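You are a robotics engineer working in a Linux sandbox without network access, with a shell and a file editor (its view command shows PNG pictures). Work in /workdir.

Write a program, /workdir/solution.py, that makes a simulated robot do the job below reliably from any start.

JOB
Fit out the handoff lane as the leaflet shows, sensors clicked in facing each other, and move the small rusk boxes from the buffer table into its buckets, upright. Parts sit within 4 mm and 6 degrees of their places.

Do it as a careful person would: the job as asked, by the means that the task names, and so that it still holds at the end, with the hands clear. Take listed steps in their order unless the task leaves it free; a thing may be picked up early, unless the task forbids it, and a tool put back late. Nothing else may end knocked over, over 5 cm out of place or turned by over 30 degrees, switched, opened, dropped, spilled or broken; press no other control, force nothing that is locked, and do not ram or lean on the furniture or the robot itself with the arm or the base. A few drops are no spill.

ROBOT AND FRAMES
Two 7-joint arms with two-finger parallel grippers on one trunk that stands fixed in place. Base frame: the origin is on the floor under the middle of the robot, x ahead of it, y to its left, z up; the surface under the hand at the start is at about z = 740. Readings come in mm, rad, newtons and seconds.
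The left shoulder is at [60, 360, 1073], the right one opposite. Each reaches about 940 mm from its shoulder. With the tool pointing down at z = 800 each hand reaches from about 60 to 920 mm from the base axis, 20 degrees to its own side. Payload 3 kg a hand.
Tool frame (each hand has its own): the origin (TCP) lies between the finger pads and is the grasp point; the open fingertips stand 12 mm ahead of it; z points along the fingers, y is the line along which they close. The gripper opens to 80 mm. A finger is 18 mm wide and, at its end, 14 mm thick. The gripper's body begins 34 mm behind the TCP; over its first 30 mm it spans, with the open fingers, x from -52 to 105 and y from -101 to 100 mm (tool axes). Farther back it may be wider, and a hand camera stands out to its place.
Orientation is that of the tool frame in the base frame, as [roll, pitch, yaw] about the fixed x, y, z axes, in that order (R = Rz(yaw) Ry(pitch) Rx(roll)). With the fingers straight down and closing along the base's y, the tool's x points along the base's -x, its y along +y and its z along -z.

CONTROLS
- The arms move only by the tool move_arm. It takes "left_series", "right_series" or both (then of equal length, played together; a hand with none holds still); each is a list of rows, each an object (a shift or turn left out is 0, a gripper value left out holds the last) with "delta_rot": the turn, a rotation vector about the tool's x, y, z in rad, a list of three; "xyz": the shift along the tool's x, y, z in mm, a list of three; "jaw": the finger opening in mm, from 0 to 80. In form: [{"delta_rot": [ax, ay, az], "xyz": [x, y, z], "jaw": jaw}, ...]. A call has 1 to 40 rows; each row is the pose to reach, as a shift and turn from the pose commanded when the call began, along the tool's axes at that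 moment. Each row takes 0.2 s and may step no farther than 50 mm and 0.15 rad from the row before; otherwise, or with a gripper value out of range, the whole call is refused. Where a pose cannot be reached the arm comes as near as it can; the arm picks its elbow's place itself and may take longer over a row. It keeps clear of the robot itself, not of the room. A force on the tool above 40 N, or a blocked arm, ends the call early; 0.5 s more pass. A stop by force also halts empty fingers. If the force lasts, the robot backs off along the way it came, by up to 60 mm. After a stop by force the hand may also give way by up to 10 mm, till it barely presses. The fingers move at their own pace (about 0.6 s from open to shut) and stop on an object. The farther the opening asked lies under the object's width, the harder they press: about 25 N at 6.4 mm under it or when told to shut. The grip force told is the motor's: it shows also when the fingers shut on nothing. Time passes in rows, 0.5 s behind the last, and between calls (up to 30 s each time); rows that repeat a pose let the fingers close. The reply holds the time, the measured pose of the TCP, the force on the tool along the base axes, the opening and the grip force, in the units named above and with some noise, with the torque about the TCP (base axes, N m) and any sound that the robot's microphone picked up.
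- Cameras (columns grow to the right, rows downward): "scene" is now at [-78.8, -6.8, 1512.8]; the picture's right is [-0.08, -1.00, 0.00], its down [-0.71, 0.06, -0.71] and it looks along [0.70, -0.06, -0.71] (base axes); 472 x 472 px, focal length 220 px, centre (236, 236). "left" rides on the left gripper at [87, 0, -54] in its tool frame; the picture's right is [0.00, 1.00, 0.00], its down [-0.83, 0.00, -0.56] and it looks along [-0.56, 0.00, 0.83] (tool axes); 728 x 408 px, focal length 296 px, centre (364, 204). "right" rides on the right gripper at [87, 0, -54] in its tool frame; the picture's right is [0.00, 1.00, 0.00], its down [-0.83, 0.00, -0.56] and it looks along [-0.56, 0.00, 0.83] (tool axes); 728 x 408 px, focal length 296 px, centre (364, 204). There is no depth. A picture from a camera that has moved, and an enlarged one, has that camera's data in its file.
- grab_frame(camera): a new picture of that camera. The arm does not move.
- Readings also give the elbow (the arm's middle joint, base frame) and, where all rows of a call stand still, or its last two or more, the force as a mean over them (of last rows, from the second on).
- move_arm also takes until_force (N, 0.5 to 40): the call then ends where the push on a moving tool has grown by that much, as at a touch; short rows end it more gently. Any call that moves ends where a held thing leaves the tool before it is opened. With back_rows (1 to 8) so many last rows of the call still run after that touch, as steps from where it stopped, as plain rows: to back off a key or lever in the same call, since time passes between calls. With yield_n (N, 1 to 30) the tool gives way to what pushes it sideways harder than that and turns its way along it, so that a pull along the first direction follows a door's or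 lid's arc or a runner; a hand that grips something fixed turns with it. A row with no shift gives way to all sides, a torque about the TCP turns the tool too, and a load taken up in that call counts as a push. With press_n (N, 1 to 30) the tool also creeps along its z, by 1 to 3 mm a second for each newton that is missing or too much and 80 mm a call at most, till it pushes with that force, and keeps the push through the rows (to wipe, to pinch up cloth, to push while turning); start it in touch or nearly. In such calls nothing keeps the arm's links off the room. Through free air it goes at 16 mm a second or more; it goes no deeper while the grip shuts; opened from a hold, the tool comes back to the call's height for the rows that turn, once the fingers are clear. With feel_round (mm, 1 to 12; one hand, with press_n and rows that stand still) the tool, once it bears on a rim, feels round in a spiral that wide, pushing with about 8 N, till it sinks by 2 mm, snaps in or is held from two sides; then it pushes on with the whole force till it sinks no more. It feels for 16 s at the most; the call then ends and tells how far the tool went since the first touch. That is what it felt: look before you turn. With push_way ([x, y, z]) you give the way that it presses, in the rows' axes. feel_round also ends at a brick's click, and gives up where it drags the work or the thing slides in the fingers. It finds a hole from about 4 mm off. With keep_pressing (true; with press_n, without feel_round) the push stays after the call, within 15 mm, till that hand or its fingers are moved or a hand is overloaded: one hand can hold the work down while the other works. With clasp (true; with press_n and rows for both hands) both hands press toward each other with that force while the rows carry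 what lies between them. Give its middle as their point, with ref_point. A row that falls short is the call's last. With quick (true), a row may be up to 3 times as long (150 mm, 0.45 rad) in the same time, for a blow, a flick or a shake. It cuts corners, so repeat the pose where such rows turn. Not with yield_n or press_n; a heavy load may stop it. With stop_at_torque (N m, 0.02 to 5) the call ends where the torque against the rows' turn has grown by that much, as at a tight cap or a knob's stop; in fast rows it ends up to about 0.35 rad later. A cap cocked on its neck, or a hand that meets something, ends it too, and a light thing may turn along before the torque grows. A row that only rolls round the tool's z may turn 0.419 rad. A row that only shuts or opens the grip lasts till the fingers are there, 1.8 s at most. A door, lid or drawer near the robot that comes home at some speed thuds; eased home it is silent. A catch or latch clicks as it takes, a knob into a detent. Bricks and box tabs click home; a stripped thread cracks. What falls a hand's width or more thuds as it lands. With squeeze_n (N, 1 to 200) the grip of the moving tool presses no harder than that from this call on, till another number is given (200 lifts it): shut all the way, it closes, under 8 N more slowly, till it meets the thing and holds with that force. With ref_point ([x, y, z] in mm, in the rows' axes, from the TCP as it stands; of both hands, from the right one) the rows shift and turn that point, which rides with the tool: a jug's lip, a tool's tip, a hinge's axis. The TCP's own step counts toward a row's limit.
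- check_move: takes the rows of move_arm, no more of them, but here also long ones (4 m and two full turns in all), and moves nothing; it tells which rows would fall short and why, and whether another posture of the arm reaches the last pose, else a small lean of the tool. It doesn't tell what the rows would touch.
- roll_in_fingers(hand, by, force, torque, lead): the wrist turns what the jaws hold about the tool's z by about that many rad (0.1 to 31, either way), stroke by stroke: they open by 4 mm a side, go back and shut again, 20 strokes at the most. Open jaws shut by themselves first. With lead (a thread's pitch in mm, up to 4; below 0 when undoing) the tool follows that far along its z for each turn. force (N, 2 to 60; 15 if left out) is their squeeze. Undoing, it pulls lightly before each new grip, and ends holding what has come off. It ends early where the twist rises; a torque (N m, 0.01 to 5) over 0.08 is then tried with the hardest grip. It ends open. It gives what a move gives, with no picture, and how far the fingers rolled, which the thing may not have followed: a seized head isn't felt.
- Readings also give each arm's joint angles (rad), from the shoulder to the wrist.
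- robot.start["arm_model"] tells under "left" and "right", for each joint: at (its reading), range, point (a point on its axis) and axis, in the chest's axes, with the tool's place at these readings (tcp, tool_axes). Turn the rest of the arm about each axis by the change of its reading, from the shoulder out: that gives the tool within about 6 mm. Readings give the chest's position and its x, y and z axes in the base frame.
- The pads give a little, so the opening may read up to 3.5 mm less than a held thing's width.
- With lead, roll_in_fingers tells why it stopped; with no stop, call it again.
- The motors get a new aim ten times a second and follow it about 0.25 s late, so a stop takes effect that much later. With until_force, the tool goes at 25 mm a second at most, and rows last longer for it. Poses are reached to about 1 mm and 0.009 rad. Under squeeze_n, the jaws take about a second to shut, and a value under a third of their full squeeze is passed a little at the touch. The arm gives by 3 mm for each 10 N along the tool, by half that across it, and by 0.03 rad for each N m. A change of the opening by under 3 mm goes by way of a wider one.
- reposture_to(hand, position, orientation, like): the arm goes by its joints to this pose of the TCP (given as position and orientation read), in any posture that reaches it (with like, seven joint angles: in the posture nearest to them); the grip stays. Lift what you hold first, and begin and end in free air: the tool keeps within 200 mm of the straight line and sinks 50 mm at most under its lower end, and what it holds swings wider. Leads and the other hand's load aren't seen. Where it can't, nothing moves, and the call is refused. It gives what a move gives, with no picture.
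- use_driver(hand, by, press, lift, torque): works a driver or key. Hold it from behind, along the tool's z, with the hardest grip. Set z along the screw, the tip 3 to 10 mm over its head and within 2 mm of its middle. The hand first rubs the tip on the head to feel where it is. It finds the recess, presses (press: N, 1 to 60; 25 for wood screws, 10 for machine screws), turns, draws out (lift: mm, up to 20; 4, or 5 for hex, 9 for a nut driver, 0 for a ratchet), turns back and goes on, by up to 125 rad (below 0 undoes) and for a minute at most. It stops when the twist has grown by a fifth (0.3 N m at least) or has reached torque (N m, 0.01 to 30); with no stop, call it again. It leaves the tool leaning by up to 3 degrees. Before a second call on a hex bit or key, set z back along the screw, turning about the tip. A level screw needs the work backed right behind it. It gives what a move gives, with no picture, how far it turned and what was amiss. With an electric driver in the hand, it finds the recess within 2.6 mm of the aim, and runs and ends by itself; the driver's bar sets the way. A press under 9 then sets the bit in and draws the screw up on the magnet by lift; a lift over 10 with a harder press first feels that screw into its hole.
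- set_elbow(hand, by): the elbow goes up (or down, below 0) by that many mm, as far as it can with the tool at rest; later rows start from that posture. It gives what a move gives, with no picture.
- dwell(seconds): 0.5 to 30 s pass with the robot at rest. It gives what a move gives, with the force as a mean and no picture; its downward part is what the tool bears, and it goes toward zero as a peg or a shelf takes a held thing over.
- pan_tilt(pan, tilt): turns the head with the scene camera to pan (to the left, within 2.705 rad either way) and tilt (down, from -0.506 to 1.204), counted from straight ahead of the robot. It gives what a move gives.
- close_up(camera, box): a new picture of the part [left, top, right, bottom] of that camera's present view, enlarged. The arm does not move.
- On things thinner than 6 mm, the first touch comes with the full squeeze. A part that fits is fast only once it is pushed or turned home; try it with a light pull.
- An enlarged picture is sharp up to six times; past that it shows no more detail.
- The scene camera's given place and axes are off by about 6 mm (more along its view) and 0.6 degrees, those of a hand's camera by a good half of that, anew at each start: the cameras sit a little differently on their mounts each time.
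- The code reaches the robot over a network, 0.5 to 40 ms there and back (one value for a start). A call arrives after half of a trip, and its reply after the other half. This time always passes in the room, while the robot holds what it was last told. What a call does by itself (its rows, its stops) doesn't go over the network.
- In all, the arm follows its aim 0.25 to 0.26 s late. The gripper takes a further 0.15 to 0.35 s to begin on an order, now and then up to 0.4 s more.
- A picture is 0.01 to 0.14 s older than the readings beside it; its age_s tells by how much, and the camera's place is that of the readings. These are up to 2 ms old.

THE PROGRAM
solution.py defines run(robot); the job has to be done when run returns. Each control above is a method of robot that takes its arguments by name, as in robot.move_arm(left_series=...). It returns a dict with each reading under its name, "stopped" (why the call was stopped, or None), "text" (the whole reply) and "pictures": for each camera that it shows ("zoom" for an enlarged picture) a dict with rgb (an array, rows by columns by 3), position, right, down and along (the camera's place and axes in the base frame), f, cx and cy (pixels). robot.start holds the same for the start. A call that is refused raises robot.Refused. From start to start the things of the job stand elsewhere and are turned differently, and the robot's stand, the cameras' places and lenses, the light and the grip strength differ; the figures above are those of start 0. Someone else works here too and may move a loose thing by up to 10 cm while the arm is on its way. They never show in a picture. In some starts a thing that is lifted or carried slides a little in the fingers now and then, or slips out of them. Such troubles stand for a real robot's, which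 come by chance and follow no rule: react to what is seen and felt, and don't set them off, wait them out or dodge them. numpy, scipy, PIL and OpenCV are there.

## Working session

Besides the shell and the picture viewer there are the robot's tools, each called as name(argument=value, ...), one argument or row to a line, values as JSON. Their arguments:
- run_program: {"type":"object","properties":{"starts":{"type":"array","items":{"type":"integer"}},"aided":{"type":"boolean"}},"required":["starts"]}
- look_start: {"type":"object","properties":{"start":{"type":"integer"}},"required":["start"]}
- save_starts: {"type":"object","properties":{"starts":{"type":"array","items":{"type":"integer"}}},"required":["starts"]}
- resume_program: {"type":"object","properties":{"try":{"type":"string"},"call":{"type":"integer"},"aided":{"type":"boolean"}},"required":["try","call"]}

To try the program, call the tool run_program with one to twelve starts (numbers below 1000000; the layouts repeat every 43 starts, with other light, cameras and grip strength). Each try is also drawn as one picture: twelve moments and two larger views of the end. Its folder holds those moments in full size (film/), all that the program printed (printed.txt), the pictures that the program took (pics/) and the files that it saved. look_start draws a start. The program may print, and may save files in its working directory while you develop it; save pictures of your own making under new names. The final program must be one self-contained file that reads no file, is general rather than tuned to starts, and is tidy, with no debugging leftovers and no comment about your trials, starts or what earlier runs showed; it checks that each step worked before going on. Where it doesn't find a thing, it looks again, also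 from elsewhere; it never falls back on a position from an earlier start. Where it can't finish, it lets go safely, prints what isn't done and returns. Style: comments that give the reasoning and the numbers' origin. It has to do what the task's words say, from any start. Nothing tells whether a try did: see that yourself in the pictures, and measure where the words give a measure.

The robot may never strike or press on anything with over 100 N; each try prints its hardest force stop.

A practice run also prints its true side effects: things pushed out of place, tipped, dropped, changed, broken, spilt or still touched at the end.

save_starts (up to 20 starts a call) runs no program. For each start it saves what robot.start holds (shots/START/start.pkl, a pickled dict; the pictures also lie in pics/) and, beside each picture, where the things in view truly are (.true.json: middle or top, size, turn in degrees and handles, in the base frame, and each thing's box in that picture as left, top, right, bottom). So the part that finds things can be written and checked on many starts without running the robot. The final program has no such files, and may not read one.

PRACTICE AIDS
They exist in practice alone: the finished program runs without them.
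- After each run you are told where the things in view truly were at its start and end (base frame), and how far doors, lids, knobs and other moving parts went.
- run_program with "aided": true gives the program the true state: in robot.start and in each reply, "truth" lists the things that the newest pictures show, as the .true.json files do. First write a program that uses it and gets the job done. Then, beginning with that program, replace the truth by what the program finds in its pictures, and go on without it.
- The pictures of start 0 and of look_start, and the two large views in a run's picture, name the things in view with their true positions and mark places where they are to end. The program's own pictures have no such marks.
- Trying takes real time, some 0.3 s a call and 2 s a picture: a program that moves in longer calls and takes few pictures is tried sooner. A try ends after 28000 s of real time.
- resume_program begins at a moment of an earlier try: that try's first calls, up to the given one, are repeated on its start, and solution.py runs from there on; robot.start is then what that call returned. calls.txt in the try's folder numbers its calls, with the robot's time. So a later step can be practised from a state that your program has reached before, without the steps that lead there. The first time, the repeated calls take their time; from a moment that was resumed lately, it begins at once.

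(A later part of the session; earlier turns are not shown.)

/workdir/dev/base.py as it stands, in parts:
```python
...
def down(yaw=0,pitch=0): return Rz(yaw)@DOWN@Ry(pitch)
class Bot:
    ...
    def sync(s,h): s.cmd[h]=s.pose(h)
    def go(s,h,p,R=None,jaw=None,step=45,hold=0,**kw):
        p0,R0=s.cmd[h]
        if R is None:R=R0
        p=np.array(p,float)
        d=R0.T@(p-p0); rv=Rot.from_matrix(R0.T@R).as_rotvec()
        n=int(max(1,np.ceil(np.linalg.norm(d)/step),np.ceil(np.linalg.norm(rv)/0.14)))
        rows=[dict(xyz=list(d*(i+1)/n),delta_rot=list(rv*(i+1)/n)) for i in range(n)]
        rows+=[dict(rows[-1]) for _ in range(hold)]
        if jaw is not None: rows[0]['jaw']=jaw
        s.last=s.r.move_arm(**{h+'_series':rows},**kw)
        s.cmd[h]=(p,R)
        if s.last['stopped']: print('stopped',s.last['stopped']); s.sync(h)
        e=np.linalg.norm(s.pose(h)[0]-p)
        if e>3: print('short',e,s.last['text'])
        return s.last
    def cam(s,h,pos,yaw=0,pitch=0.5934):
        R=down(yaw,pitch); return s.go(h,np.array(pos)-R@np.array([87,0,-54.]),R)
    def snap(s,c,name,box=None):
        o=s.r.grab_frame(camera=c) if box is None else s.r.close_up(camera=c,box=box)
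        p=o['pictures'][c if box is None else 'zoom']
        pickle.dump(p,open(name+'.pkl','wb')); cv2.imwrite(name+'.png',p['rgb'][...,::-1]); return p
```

View /workdir/runs/003_start0/a1_r.png

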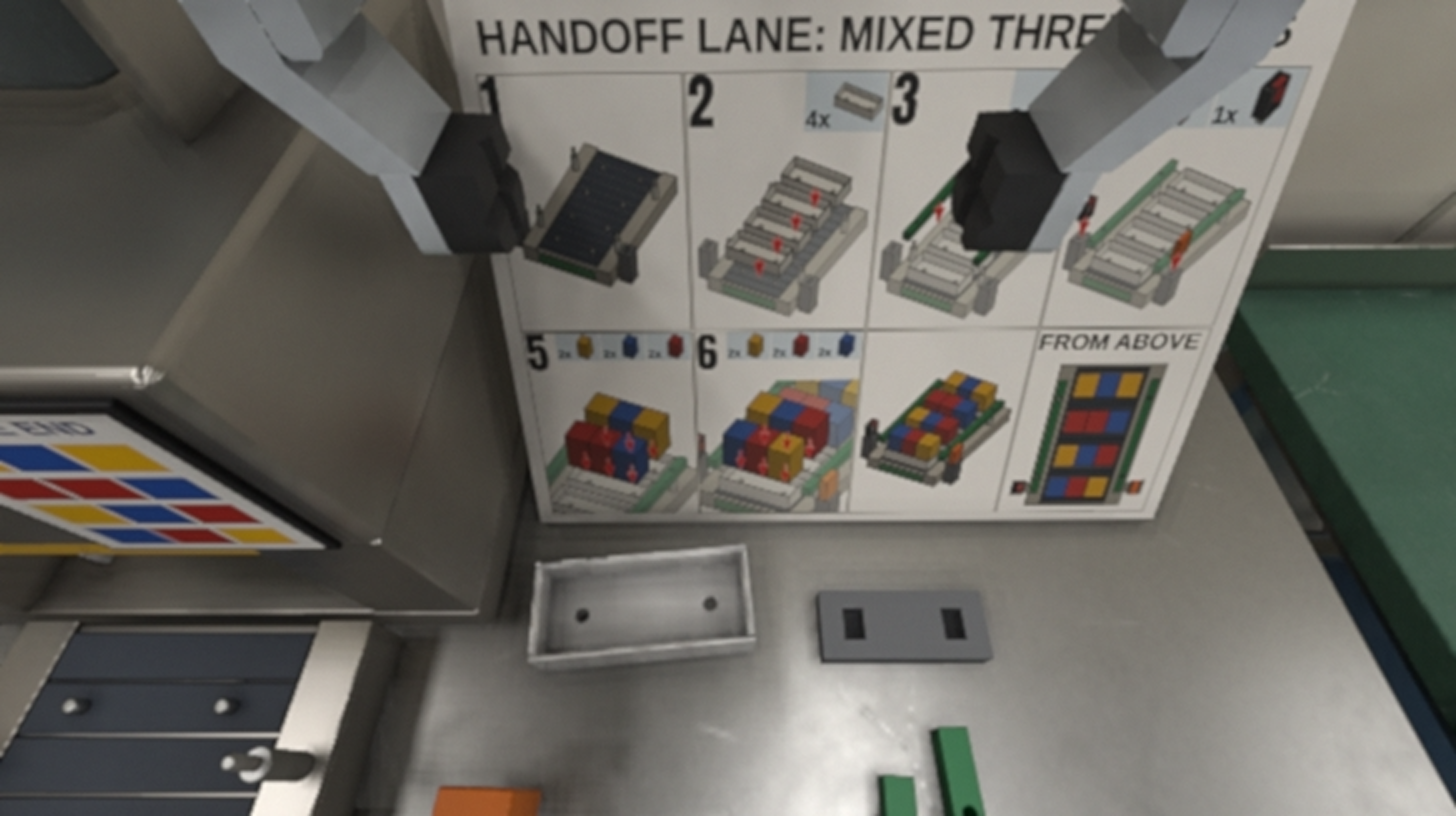

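View /workdir/runs/003_start0/a1z_r.png

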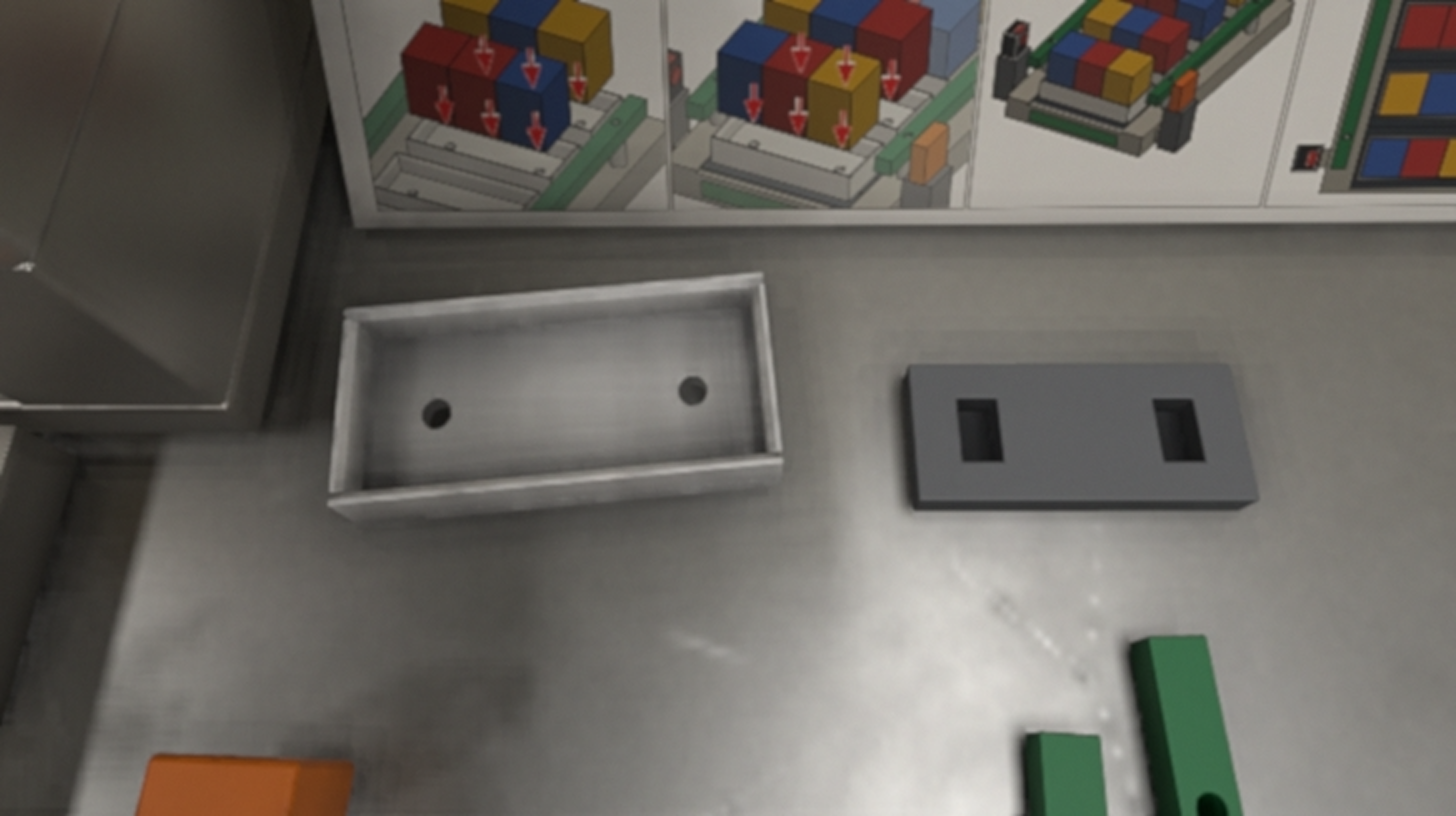

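View /workdir/runs/003_start0/a3_r.png

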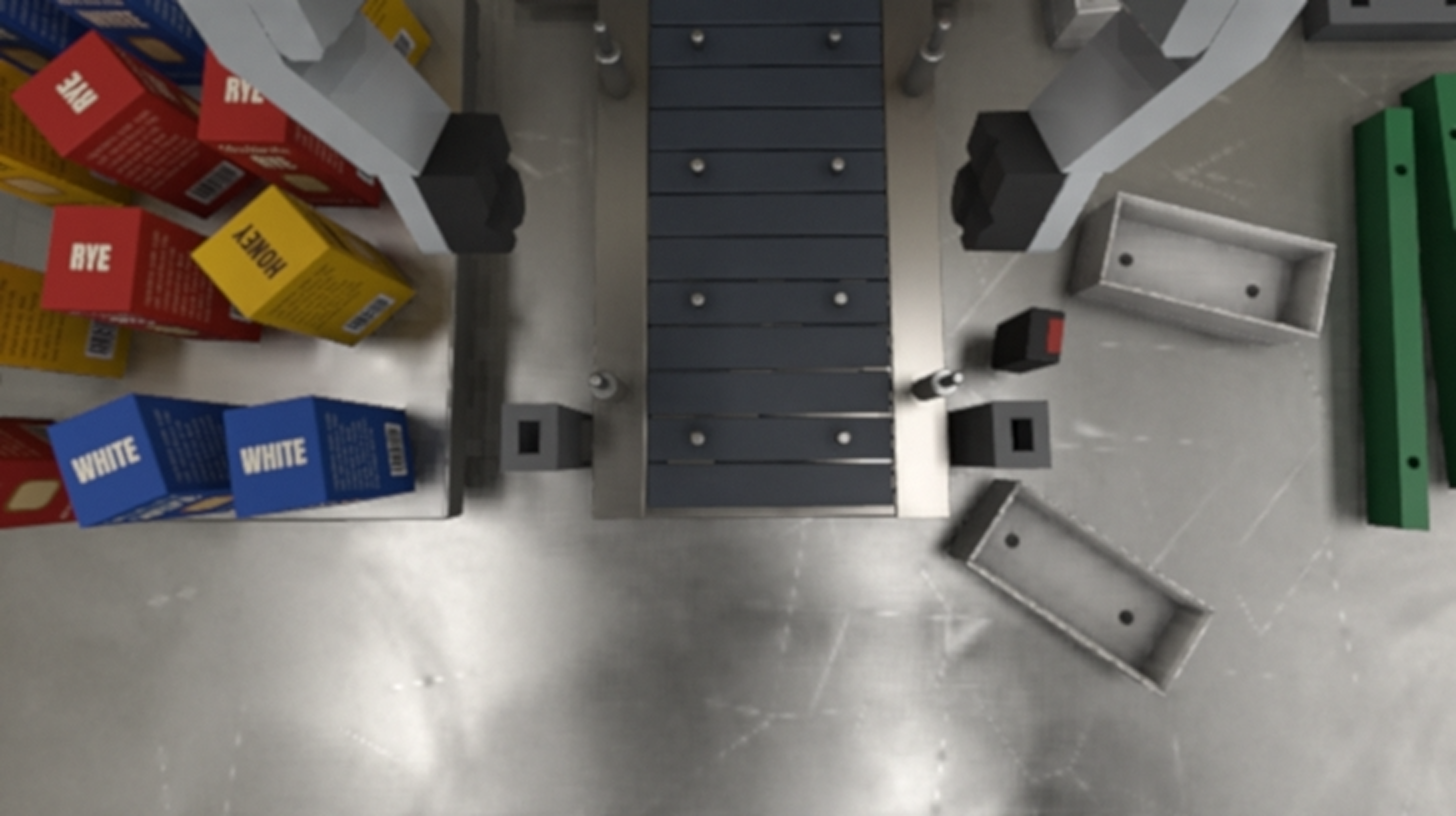

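View /workdir/runs/003_start0/a6.png

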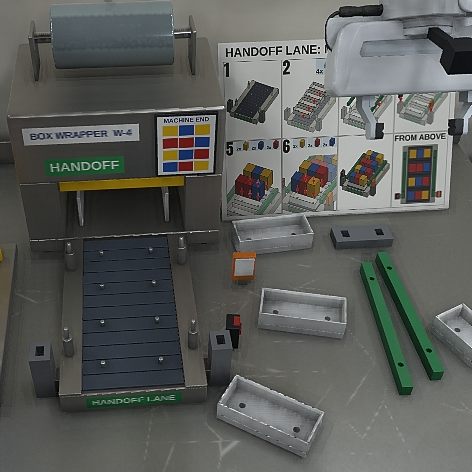

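```bash
cd /workdir; python3 - <<'EOF'
s=open('dev/base.py').read()
s=s.replace("if e>3: print('short',e,s.last['text'])","if e>3: print('short',e,[l for l in s.last['text'].split('\\n') if 'reach' in l]); s.sync(h)")
open('dev/base.py','w').write(s)
EOF
cat dev/base.py > solution.py; cat >> solution.py <<'EOF'
def box(p,c,w):
    d=np.array(c)-p['position']; z=d@p['along']
    u=p['cx']+p['f']*(d@p['right'])/z; v=p['cy']+p['f']*(d@p['down'])/z
    H,W=p['rgb'].shape[:2]; h=w*H/W
    l=np.clip(u-w/2,0,W-w); t=np.clip(v-h/2,0,H-h)
    return [int(l),int(t),int(l+w),int(t+h)]
def run(robot):
    b=Bot(robot)
    b.cam('right',[700,-350,1020],0,-0.55)
    p=b.snap('right','a0')
    b.snap('right','a1',[200,60,528,244])
    for i,(u,v) in enumerate([(260,100),(360,100),(460,100),(260,190),(360,190),(460,190)]):
        b.snap('right','z%d'%i,[u-72,v-45,u+72,v+45])
    b.cam('right',[560,-190,1020],0,0.0)
    p=b.snap('right','b0')
    b.snap('right','b1',box(p,[590,-170,760],140))
    b.snap('right','b2',box(p,[760,-195,760],140))
    b.cam('right',[600,-300,950],np.pi/2,-0.2)
    p=b.snap('right','c0')
    b.snap('right','c1',box(p,[590,-170,760],140))
    b.snap('right','c2',box(p,[760,-195,760],140))
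    b.cam('right',[600,-20,1000],-np.pi/2,0.1)
    p=b.snap('right','d0')
    b.snap('right','d1',box(p,[590,-170,760],140))
    b.snap('right','d2',box(p,[760,-195,760],140))
EOF
```

```text
(no output)
```

run_program(
  starts=[0],
)

```text
start 0: the program ran to its end; ended at 13 s after 21 calls; force stops 0; side effects: none; picture: runs/004_start0/film.png
truly, at the start (base frame, mm): lane bucket middle [649.0, -264.0, 756.0], turned 75.0 degrees; lane bucket middle [464.0, -180.0, 756.0], turned 56.0 degrees; lane bucket middle [563.0, -510.0, 756.0], turned -156.0 degrees; lane bucket middle [840.0, -252.0, 756.0], turned 95.0 degrees; guide rail middle [622.0, -387.0, 750.0], turned -93.0 degrees; guide rail middle [645.0, -430.0, 750.0], turned -89.0 degrees; small rusk box middle [782.0, 330.0, 817.0], turned -91.0 degrees; small rusk box middle [532.0, 396.0, 817.0], turned 149.0 degrees; small rusk box middle [609.0, 384.0, 817.0], turned -96.0 degrees; small rusk box middle [631.0, 233.0, 817.0], turned 43.0 degrees; small rusk box middle [776.0, 397.0, 817.0], turned -91.0 degrees; small rusk box middle [707.0, 245.0, 817.0], turned -92.0 degrees; small rusk box middle [628.0, 309.0, 817.0], turned -93.0 degrees; small rusk box middle [706.0, 322.0, 817.0], turned 42.0 degrees; small rusk box middle [538.0, 295.0, 817.0], turned -67.0 degrees; small rusk box middle [706.0, 392.0, 817.0], turned -87.0 degrees
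truly, at the end (base frame, mm): lane bucket middle [649.0, -264.0, 756.0], turned 75.0 degrees; lane bucket middle [464.0, -180.0, 756.0], turned 56.0 degrees; lane bucket middle [563.0, -510.0, 756.0], turned -156.0 degrees; lane bucket middle [840.0, -252.0, 756.0], turned 95.0 degrees; guide rail middle [622.0, -387.0, 750.0], turned -93.0 degrees; guide rail middle [645.0, -430.0, 750.0], turned -89.0 degrees; small rusk box middle [782.0, 330.0, 817.0], turned -91.0 degrees; small rusk box middle [532.0, 396.0, 817.0], turned 149.0 degrees; small rusk box middle [609.0, 384.0, 817.0], turned -96.0 degrees; small rusk box middle [631.0, 233.0, 817.0], turned 43.0 degrees; small rusk box middle [776.0, 397.0, 817.0], turned -91.0 degrees; small rusk box middle [707.0, 245.0, 817.0], turned -92.0 degrees; small rusk box middle [628.0, 309.0, 817.0], turned -93.0 degrees; small rusk box middle [706.0, 322.0, 817.0], turned 42.0 degrees; small rusk box middle [538.0, 295.0, 817.0], turned -67.0 degrees; small rusk box middle [706.0, 392.0, 817.0], turned -87.0 degrees
```

```bash
cd /workdir; cat > dev/mont.py <<'EOF'
import sys,cv2,numpy as np
# usage: mont.py out cols scale flip files...
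out,cols,sc,flip=sys.argv[1],int(sys.argv[2]),float(sys.argv[3]),int(sys.argv[4])
ims=[cv2.imread(f) for f in sys.argv[5:]]
ims=[cv2.resize(i[::-1,::-1] if flip else i,None,fx=sc,fy=sc,interpolation=cv2.INTER_AREA if sc<1 else cv2.INTER_CUBIC) for i in ims]
H=max(i.shape[0] for i in ims);W=max(i.shape[1] for i in ims)
rows=(len(ims)+cols-1)//cols
M=np.zeros((rows*H,cols*W,3),np.uint8)
for k,i in enumerate(ims):
    i=i.copy(); cv2.putText(i,'/'.join(sys.argv[5+k].split('/')[-3:])[-34:],(3,12),0,0.4,(0,255,255),1)
    M[k//cols*H:k//cols*H+i.shape[0],k%cols*W:k%cols*W+i.shape[1]]=i
cv2.imwrite(out,M)
EOF
cd runs/004_start0; python3 ../../dev/mont.py /tmp/m1.png 2 1 1 a0.png a1.png z5.png z4.png z3.png z0.png;  python3 ../../dev/mont.py /tmp/m2.png 3 0.7 1 b0.png b1.png b2.png c0.png c1.png c2.png d0.png d1.png d2.png
```

```text
(no output)
```

View /tmp/m1.png

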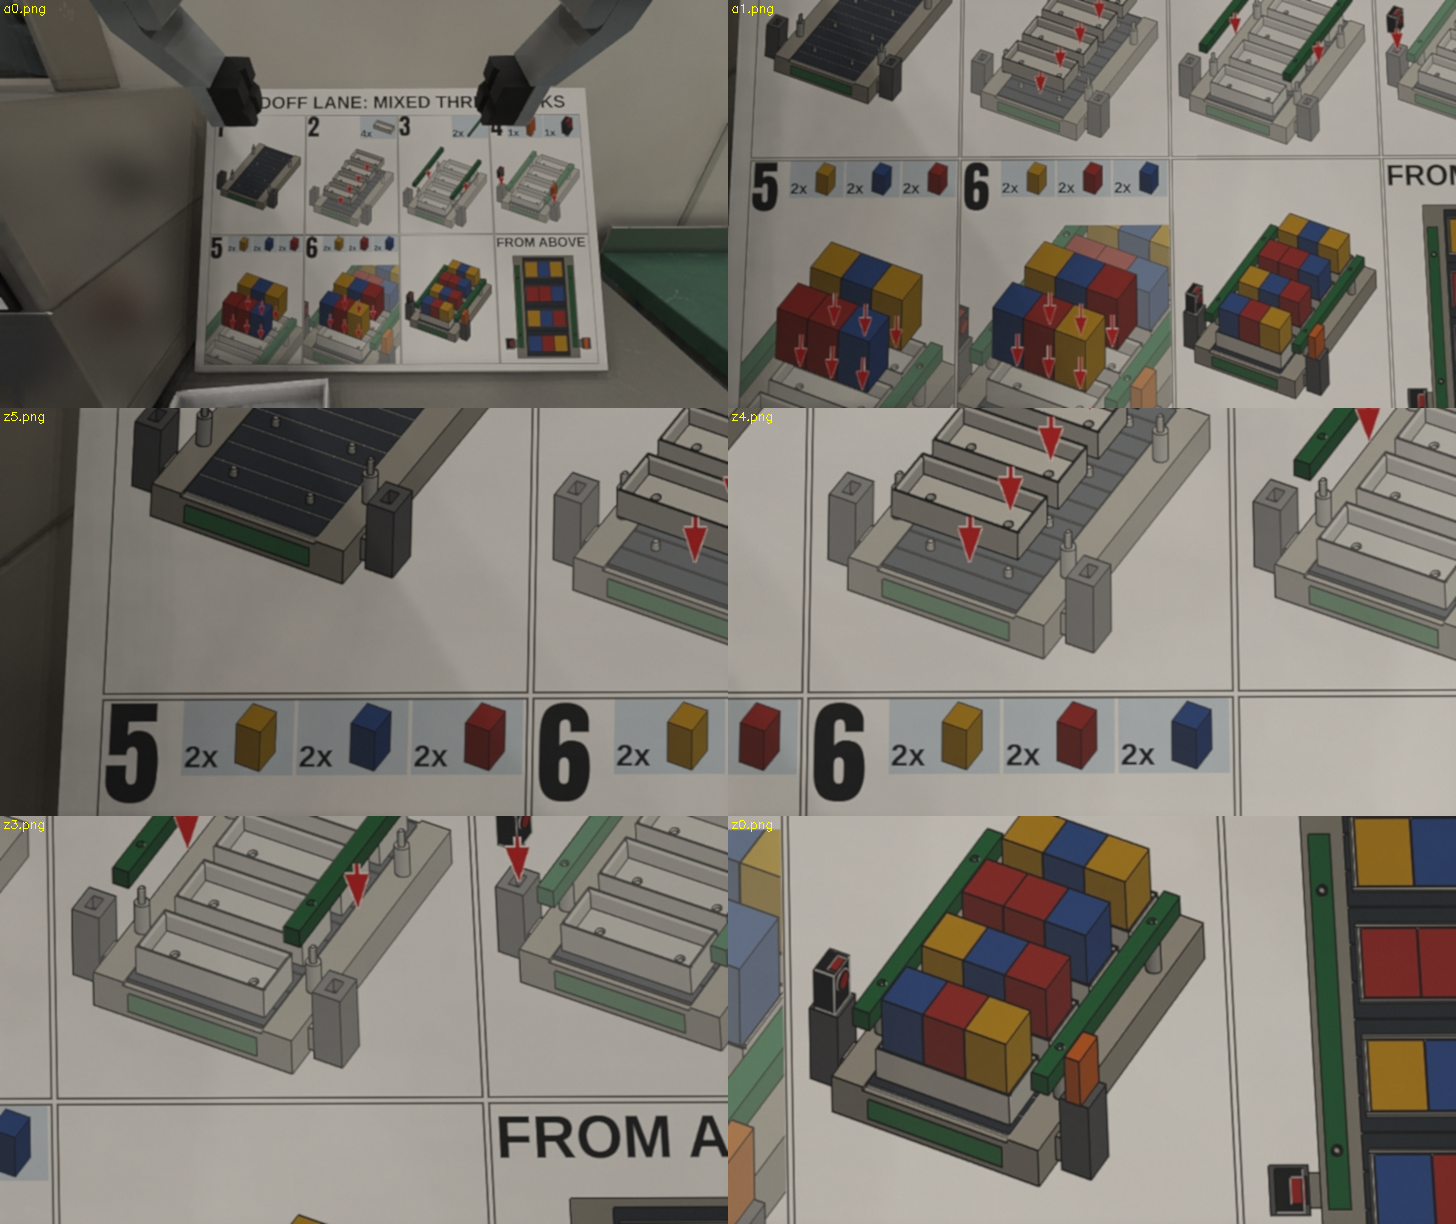

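View /tmp/m2.png

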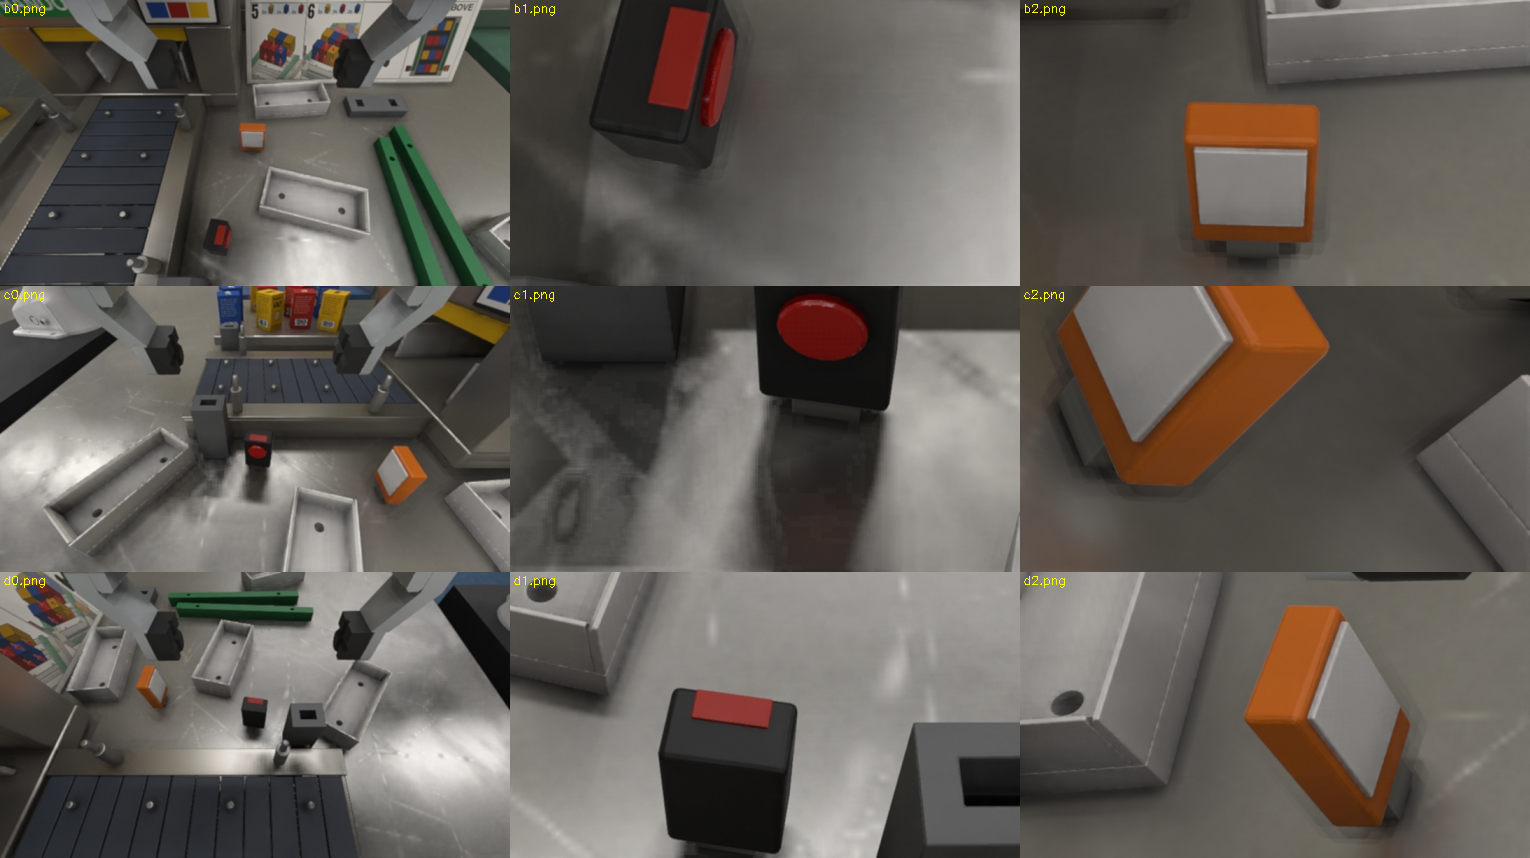

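```bash
cd /workdir; python3 - <<'EOF'
import pickle,cv2,numpy as np
ims=[]
for i in range(12):
    s=pickle.load(open(f'shots/{i}/start.pkl','rb'))
    p=s['pictures']['scene']
    print(i,s['left_position'],s['right_position'],s['chest position'],s['head pan, tilt'],p['position'],p['f'],s['pictures']['left']['f'],s['pictures']['right']['f'])
    im=p['rgb'][150:310,100:380,::-1]
    ims.append(cv2.resize(im,None,fx=1.9,fy=1.9,interpolation=cv2.INTER_CUBIC))
cv2.imwrite('/tmp/m1.png',np.vstack([np.hstack(ims[i:i+3]) for i in range(0,12,3)]))
EOF
python3 dev/mont.py /tmp/m2.png 3 0.72 1 shots/{0,1,2,3,4,5,6,7,8,9,10,11}/pics/000_right.png
```

```text
0 [557.3, 287.9, 1097.4] [658.5, -223.2, 1033.6] [-0.1, -0.0, 1072.8] [-0.08, 0.785] [ -78.8   -6.8 1512.8] 220.3 295.6 295.6
1 [487.7, 316.6, 1101.6] [408.6, -40.8, 1086.9] [0.1, -0.1, 1073.0] [0.061, 0.833] [ -81.1    5.1 1509. ] 202.9 295.6 295.6
2 [447.8, 255.3, 1044.6] [489.8, -157.4, 1097.3] [0.1, 0.1, 1073.1] [-0.129, 0.728] [ -76.5  -11.3 1517.9] 231.8 295.6 295.6
3 [541.3, 382.0, 1079.3] [406.2, -61.0, 1107.3] [-0.1, -0.0, 1073.0] [-0.023, 0.716] [ -75.2   -2.  1518.9] 193.1 295.6 295.6
4 [589.5, 352.2, 1106.8] [595.8, -185.1, 1065.7] [0.1, -0.1, 1073.0] [0.005, 0.744] [-7.6500e+01  3.0000e-01  1.5166e+03] 225.1 295.6 295.6
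5 [302.9, 702.3, 1020.0] [498.2, -149.1, 1092.8] [0.1, -0.1, 1072.8] [0.105, 0.852] [ -82.5    8.5 1507.3] 211.7 295.6 295.6
6 [595.4, 274.2, 1038.6] [628.8, -200.4, 1029.2] [0.1, -0.1, 1072.8] [-0.024, 0.848] [ -81.8   -2.  1507.7] 186.0 295.6 295.6
7 [405.6, 358.1, 1046.5] [537.8, -131.3, 1092.0] [-0.1, 0.1, 1073.0] [0.012, 0.757] [-7.7200e+01  1.1000e+00  1.5153e+03] 203.3 295.6 295.6
8 [333.4, 678.6, 1022.3] [636.1, -134.1, 1041.6] [0.1, 0.0, 1073.1] [-0.045, 0.773] [ -78.    -3.9 1514. ] 192.8 295.6 295.6
9 [510.5, 272.0, 1042.6] [510.2, -175.9, 1026.5] [0.0, 0.0, 1072.9] [-0.038, 0.66] [ -73.    -3.5 1524. ] 191.2 295.6 295.6
10 [491.9, 165.2, 1102.7] [498.3, -244.5, 1038.7] [-0.0, 0.0, 1072.9] [-0.037, 0.787] [ -78.7   -3.2 1512.7] 205.1 295.6 295.6
11 [524.9, 177.7, 1047.5] [617.7, -254.4, 1043.0] [0.0, -0.1, 1072.7] [-0.147, 0.841] [ -82.4  -12.  1508.2] 178.3 295.6 295.6
```

View /tmp/m1.png

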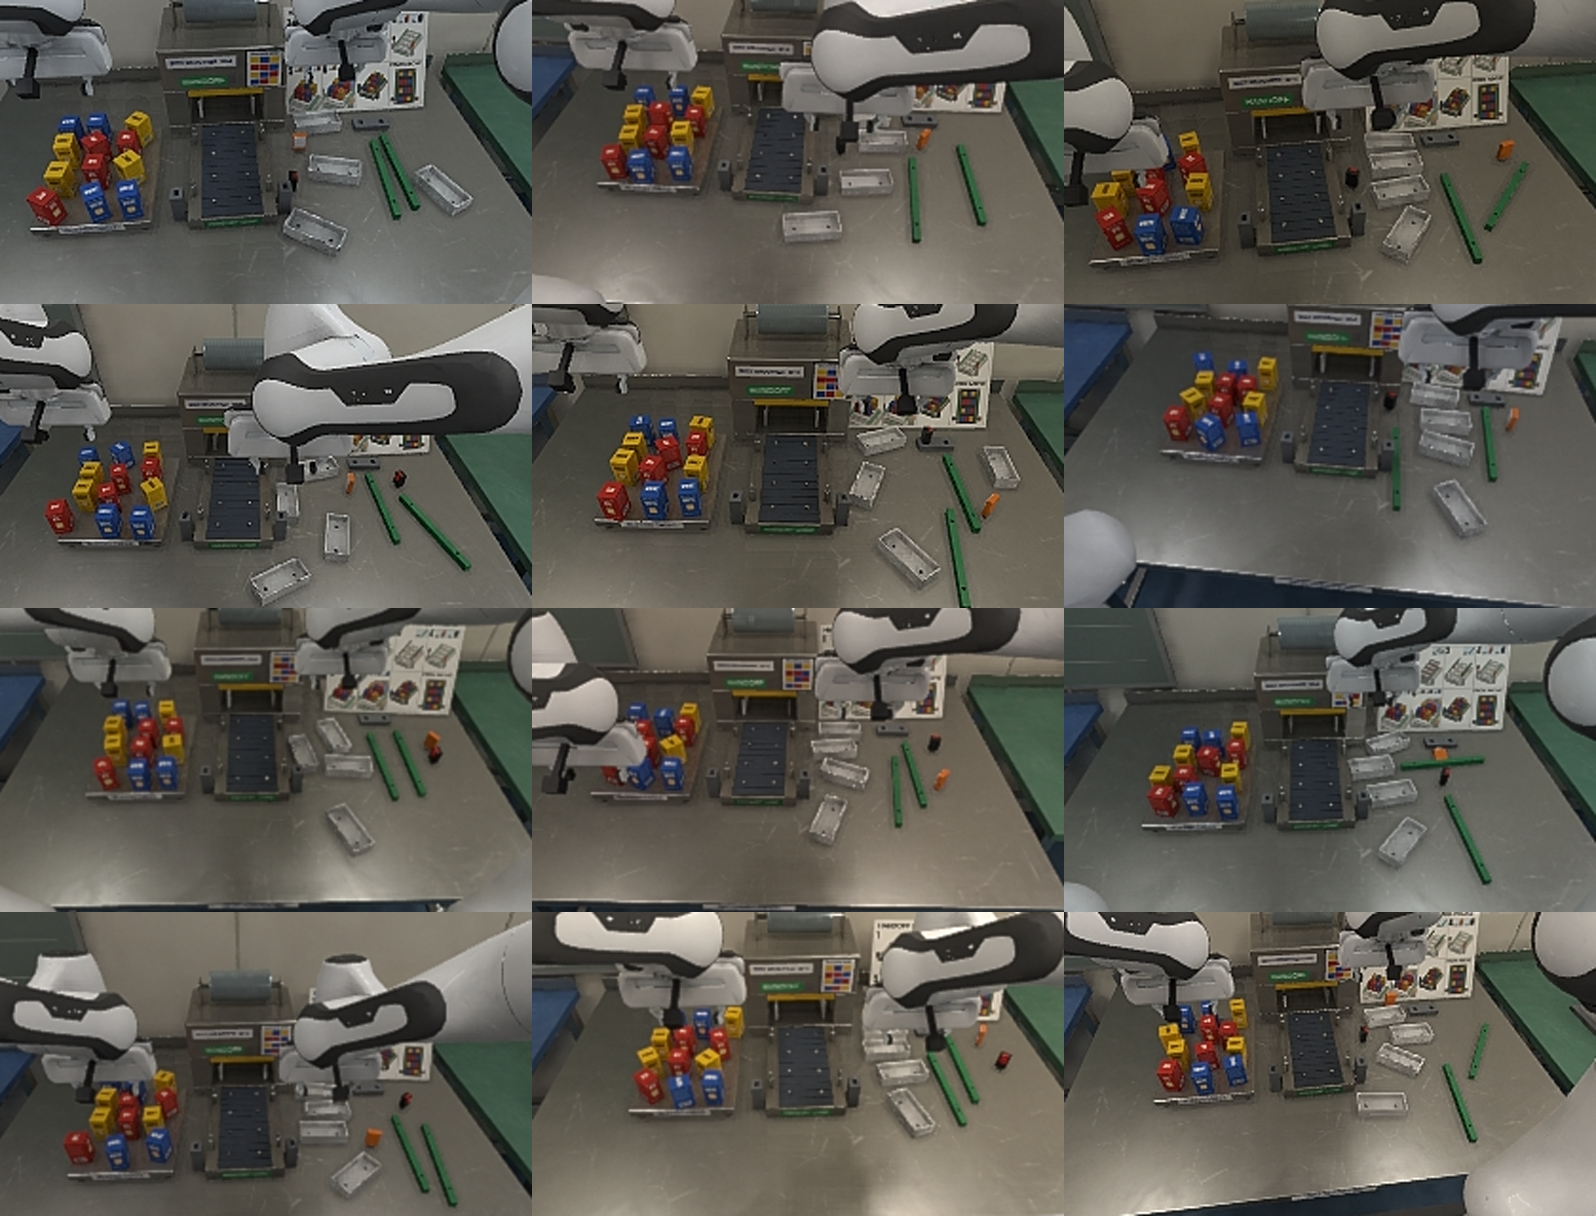

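View /tmp/m2.png

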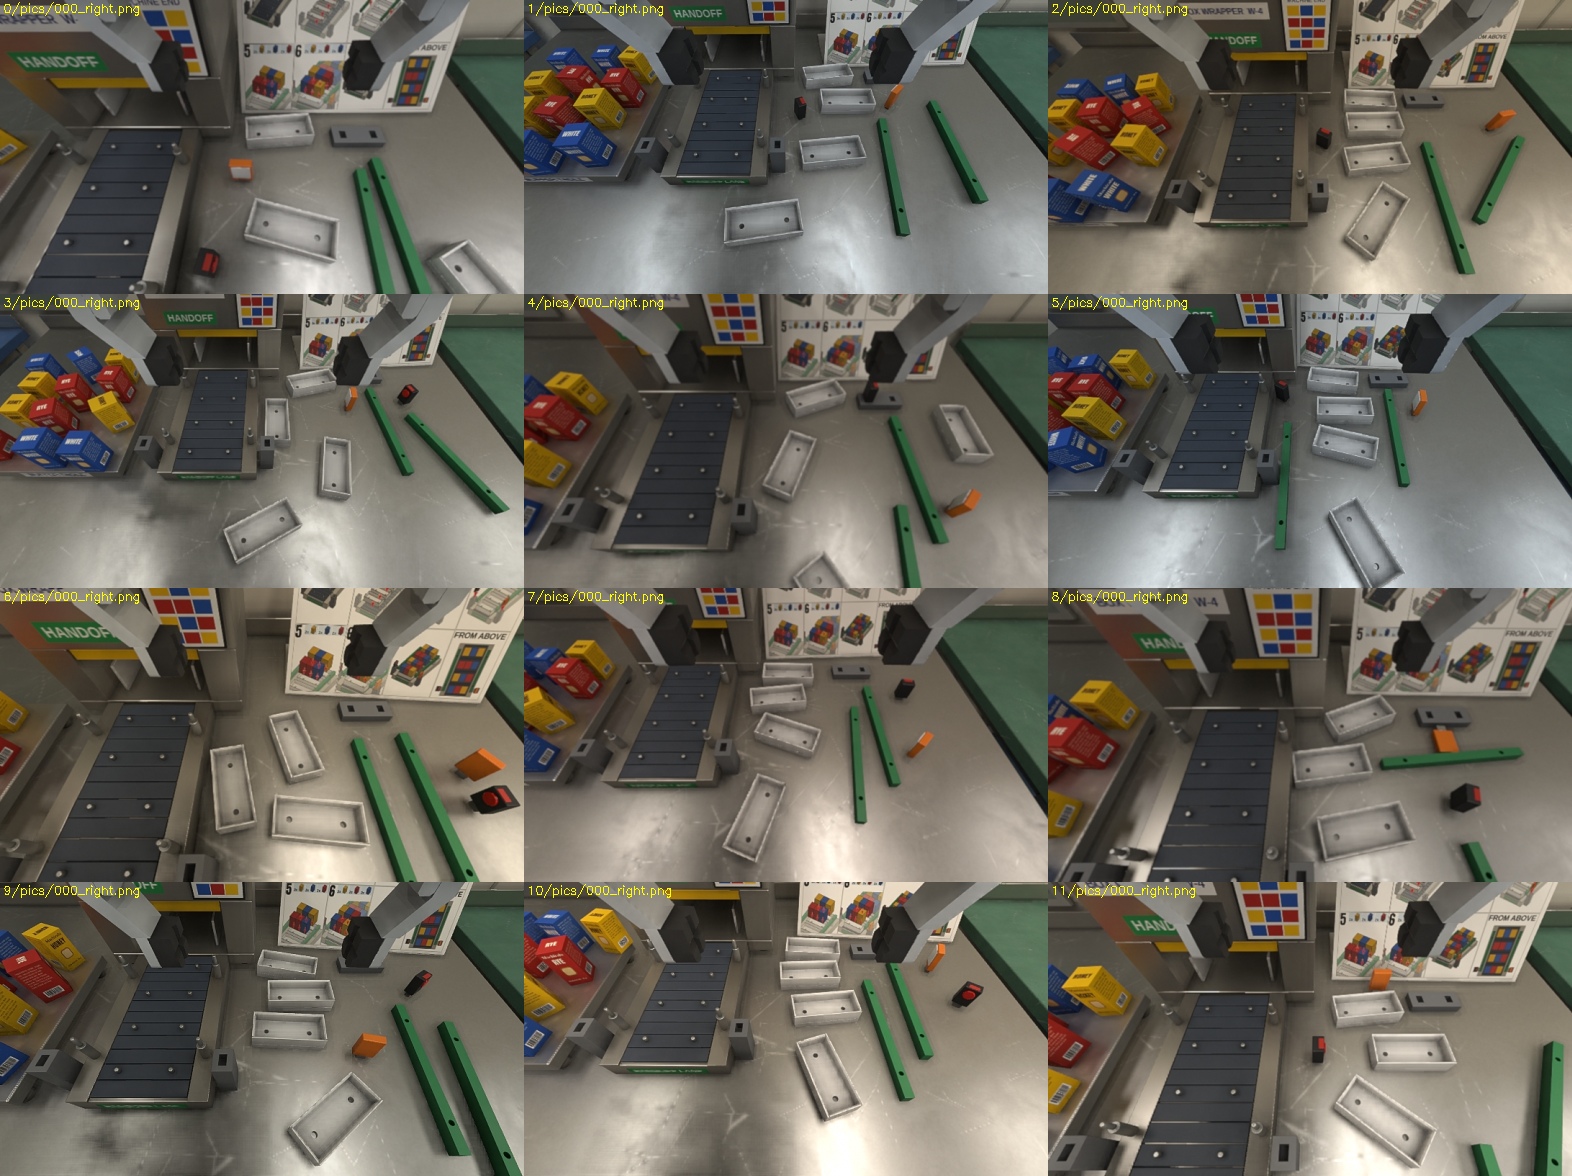

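```bash
cd /workdir; python3 - <<'EOF'
import json
for i in range(12):
    t=json.load(open(f'shots/{i}/pics/000_scene.true.json'))['things']
    print(i,set((x['name'],tuple(x['size']),tuple(x['foot_top_z'])) for x in t))
    print('   ',[(x['name'][0],int(x['centre'][0]),int(x['centre'][1]),int(x['yaw'])) for x in t])
EOF
cat dev/base.py > solution.py; cat >> solution.py <<'EOF'
def box(p,c,w):
    d=np.array(c)-p['position']; z=d@p['along']
    u=p['cx']+p['f']*(d@p['right'])/z; v=p['cy']+p['f']*(d@p['down'])/z
    H,W=p['rgb'].shape[:2]; h=w*H/W
    l=np.clip(u-w/2,0,W-w); t=np.clip(v-h/2,0,H-h)
    return [int(l),int(t),int(l+w),int(t+h)]
def run(robot):
    b=Bot(robot)
    b.go('left',[450,450,1080],down())
    def S(h,name,bx=None):
        o=robot.grab_frame(camera=h) if bx is None else robot.close_up(camera=h,box=bx)
        p=dict(o['pictures'][h if bx is None else 'zoom'])
        p['reading']={k:v for k,v in o.items() if k not in('pictures','truth')}
        pickle.dump(p,open(name+'.pkl','wb')); cv2.imwrite(name+'.png',p['rgb'][...,::-1]); return p
    k=0
    for pos,yaw,pit in [([560,-20,1000],0,0.1),([640,-20,1020],0,0.5),([640,-150,1000],1.4,0.1),([660,-120,960],1.0,0.0),([640,110,1000],-1.4,0.1),([560,80,980],-0.8,0.0),([500,-20,950],0,-0.2),([560,-250,1000],0.7,-0.3),([620,-20,1080],0,-0.3)]:
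        b.cam('right',pos,yaw,pit)
        b.go('right',b.cmd['right'][0],hold=1)
        p=S('right','v%d'%k)
        S('right','v%dz'%k,[182,30,546,234])
        k+=1
    b.cam('right',[560,-400,1100],0,0)
    S('scene','s0',[190,150,290,250])
    S('scene','s1',[240,150,340,250])
EOF
```

```text
0 {('lane bucket', (130.0, 57.0, 33.0), (740.0, 773.0)), ('guide rail', (16.0, 260.0, 20.0), (740.0, 760.0)), ('small rusk box', (40.0, 48.0, 75.0), (780.0, 855.0))}
    [('l', 649, -264, 75), ('l', 464, -180, 56), ('l', 563, -510, -156), ('l', 840, -252, 95), ('g', 622, -387, -93), ('g', 645, -430, -89), ('s', 782, 330, -91), ('s', 532, 396, 149), ('s', 609, 384, -96), ('s', 631, 233, 43), ('s', 776, 397, -91), ('s', 707, 245, -92), ('s', 628, 309, -93), ('s', 706, 322, 42), ('s', 538, 295, -67), ('s', 706, 392, -87)]
1 {('lane bucket', (130.0, 57.0, 33.0), (740.0, 773.0)), ('guide rail', (16.0, 260.0, 20.0), (740.0, 760.0)), ('small rusk box', (40.0, 48.0, 75.0), (780.0, 855.0))}
    [('l', 570, -132, -84), ('l', 426, 1, -82), ('l', 726, -188, -90), ('l', 827, -151, -81), ('g', 536, -252, -96), ('g', 594, -403, -91), ('s', 797, 397, -87), ('s', 543, 492, -76), ('s', 616, 474, -84), ('s', 639, 347, -85), ('s', 787, 495, -87), ('s', 706, 327, -87), ('s', 618, 409, -99), ('s', 719, 428, 177), ('s', 531, 421, -82), ('s', 698, 491, -82)]
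2 {('lane bucket', (130.0, 57.0, 33.0), (740.0, 773.0)), ('guide rail', (16.0, 260.0, 20.0), (740.0, 760.0)), ('small rusk box', (40.0, 48.0, 75.0), (780.0, 855.0))}
    [('l', 514, -278, -39), ('l', 642, -295, -84), ('l', 739, -308, -89), ('l', 819, -310, -95), ('g', 556, -416, -93), ('g', 605, -556, 46), ('s', 785, 273, -67), ('s', 555, 338, 124), ('s', 634, 362, 178), ('s', 637, 171, -95), ('s', 771, 358, 89), ('s', 712, 191, -137), ('s', 632, 269, 68), ('s', 711, 281, -81), ('s', 527, 259, -91), ('s', 706, 342, -87)]
3 {('lane bucket', (130.0, 57.0, 33.0), (740.0, 773.0)), ('guide rail', (16.0, 260.0, 20.0), (740.0, 760.0)), ('small rusk box', (40.0, 48.0, 75.0), (780.0, 855.0))}
    [('l', 401, -64, 117), ('l', 528, -219, 169), ('l', 796, -201, -75), ('l', 653, -98, 179), ('g', 557, -482, -70), ('g', 644, -368, -87), ('s', 791, 394, 48), ('s', 551, 487, -77), ('s', 624, 444, -89), ('s', 627, 266, -143), ('s', 766, 482, -80), ('s', 717, 289, -91), ('s', 610, 380, -68), ('s', 688, 371, -72), ('s', 535, 359, -85), ('s', 696, 450, -92)]
4 {('lane bucket', (130.0, 57.0, 33.0), (740.0, 773.0)), ('guide rail', (16.0, 260.0, 20.0), (740.0, 760.0)), ('small rusk box', (40.0, 48.0, 75.0), (780.0, 855.0))}
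    [('l', 483, -256, 35), ('l', 781, -555, 177), ('l', 704, -194, -23), ('l', 884, -256, -68), ('g', 495, -366, -98), ('g', 695, -430, -89), ('s', 819, 322, 101), ('s', 577, 389, 83), ('s', 689, 398, -99), ('s', 670, 223, -95), ('s', 833, 395, -170), ('s', 765, 237, -95), ('s', 668, 326, -105), ('s', 742, 305, 32), ('s', 581, 300, -90), ('s', 756, 392, -87)]
5 {('lane bucket', (130.0, 57.0, 33.0), (740.0, 773.0)), ('guide rail', (16.0, 260.0, 20.0), (740.0, 760.0)), ('small rusk box', (40.0, 48.0, 75.0), (780.0, 855.0))}
    [('l', 477, -235, 26), ('l', 664, -223, -106), ('l', 765, -229, -92), ('l', 871, -209, -100), ('g', 596, -98, -89), ('g', 706, -339, 86), ('s', 821, 347, -168), ('s', 613, 450, -91), ('s', 684, 430, -42), ('s', 686, 270, -95), ('s', 848, 454, 26), ('s', 753, 305, -89), ('s', 674, 356, 75), ('s', 758, 361, -90), ('s', 592, 361, -121), ('s', 759, 420, -83)]
6 {('lane bucket', (130.0, 57.0, 33.0), (740.0, 773.0)), ('guide rail', (16.0, 260.0, 20.0), (740.0, 760.0)), ('small rusk box', (40.0, 48.0, 75.0), (780.0, 855.0))}
    [('l', 400, -240, -156), ('l', 613, -279, -95), ('l', 667, -151, 11), ('l', 744, -256, -165), ('g', 627, -382, -87), ('g', 639, -464, -89), ('s', 776, 329, -78), ('s', 542, 380, -70), ('s', 627, 375, -79), ('s', 627, 216, -169), ('s', 786, 393, -85), ('s', 699, 221, -88), ('s', 617, 300, 87), ('s', 694, 296, -93), ('s', 534, 290, -88), ('s', 705, 395, -88)]
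7 {('lane bucket', (130.0, 57.0, 33.0), (740.0, 773.0)), ('guide rail', (16.0, 260.0, 20.0), (740.0, 760.0)), ('small rusk box', (40.0, 48.0, 75.0), (780.0, 855.0))}
    [('l', 549, -82, 159), ('l', 716, -134, -112), ('l', 822, -112, 97), ('l', 910, -137, -92), ('g', 666, -276, -98), ('g', 734, -337, -90), ('s', 866, 399, -2), ('s', 658, 482, -20), ('s', 724, 494, -89), ('s', 730, 342, 42), ('s', 890, 488, -93), ('s', 824, 330, -93), ('s', 725, 411, -90), ('s', 801, 445, -82), ('s', 646, 410, -112), ('s', 799, 522, -29)]
8 {('lane bucket', (130.0, 57.0, 33.0), (740.0, 773.0)), ('guide rail', (16.0, 260.0, 20.0), (740.0, 760.0)), ('small rusk box', (40.0, 48.0, 75.0), (780.0, 855.0))}
    [('l', 446, -212, -42), ('l', 608, -210, 100), ('l', 715, -168, -82), ('l', 823, -234, -66), ('g', 462, -375, 94), ('g', 731, -391, -175), ('s', 771, 295, 10), ('s', 550, 382, -13), ('s', 617, 400, -95), ('s', 620, 222, -84), ('s', 785, 363, -88), ('s', 722, 221, -93), ('s', 620, 340, -93), ('s', 695, 293, -18), ('s', 554, 302, -90), ('s', 701, 363, 91)]
9 {('lane bucket', (130.0, 57.0, 33.0), (740.0, 773.0)), ('guide rail', (16.0, 260.0, 20.0), (740.0, 760.0)), ('small rusk box', (40.0, 48.0, 75.0), (780.0, 855.0))}
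    [('l', 489, -281, 127), ('l', 637, -224, -93), ('l', 725, -254, -90), ('l', 814, -235, -104), ('g', 527, -511, 82), ('g', 568, -448, -92), ('s', 776, 321, -96), ('s', 557, 414, 3), ('s', 637, 378, -93), ('s', 637, 243, -86), ('s', 802, 401, -94), ('s', 713, 221, -136), ('s', 633, 307, -87), ('s', 698, 322, -90), ('s', 538, 314, -79), ('s', 721, 386, -100)]
10 {('lane bucket', (130.0, 57.0, 33.0), (740.0, 773.0)), ('guide rail', (16.0, 260.0, 20.0), (740.0, 760.0)), ('small rusk box', (40.0, 48.0, 75.0), (780.0, 855.0))}
    [('l', 548, -309, -161), ('l', 689, -322, 96), ('l', 786, -296, -87), ('l', 874, -309, -94), ('g', 639, -429, -87), ('g', 712, -496, -91), ('s', 848, 237, -96), ('s', 600, 339, -45), ('s', 679, 351, 122), ('s', 664, 198, -132), ('s', 844, 312, -94), ('s', 754, 180, -69), ('s', 673, 274, -93), ('s', 770, 276, -95), ('s', 578, 253, 18), ('s', 760, 337, -91)]
11 {('lane bucket', (130.0, 57.0, 33.0), (740.0, 773.0)), ('guide rail', (16.0, 260.0, 20.0), (740.0, 760.0)), ('small rusk box', (40.0, 48.0, 75.0), (780.0, 855.0))}
    [('l', 438, -259, -97), ('l', 597, -357, 52), ('l', 706, -425, 90), ('l', 805, -363, -83), ('g', 433, -480, -96), ('g', 616, -625, -124), ('s', 798, 207, -81), ('s', 555, 289, -98), ('s', 627, 278, -87), ('s', 622, 120, -95), ('s', 785, 283, -94), ('s', 691, 145, -98), ('s', 616, 202, -164), ('s', 726, 204, -88), ('s', 535, 206, -85), ('s', 698, 309, 12)]
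```

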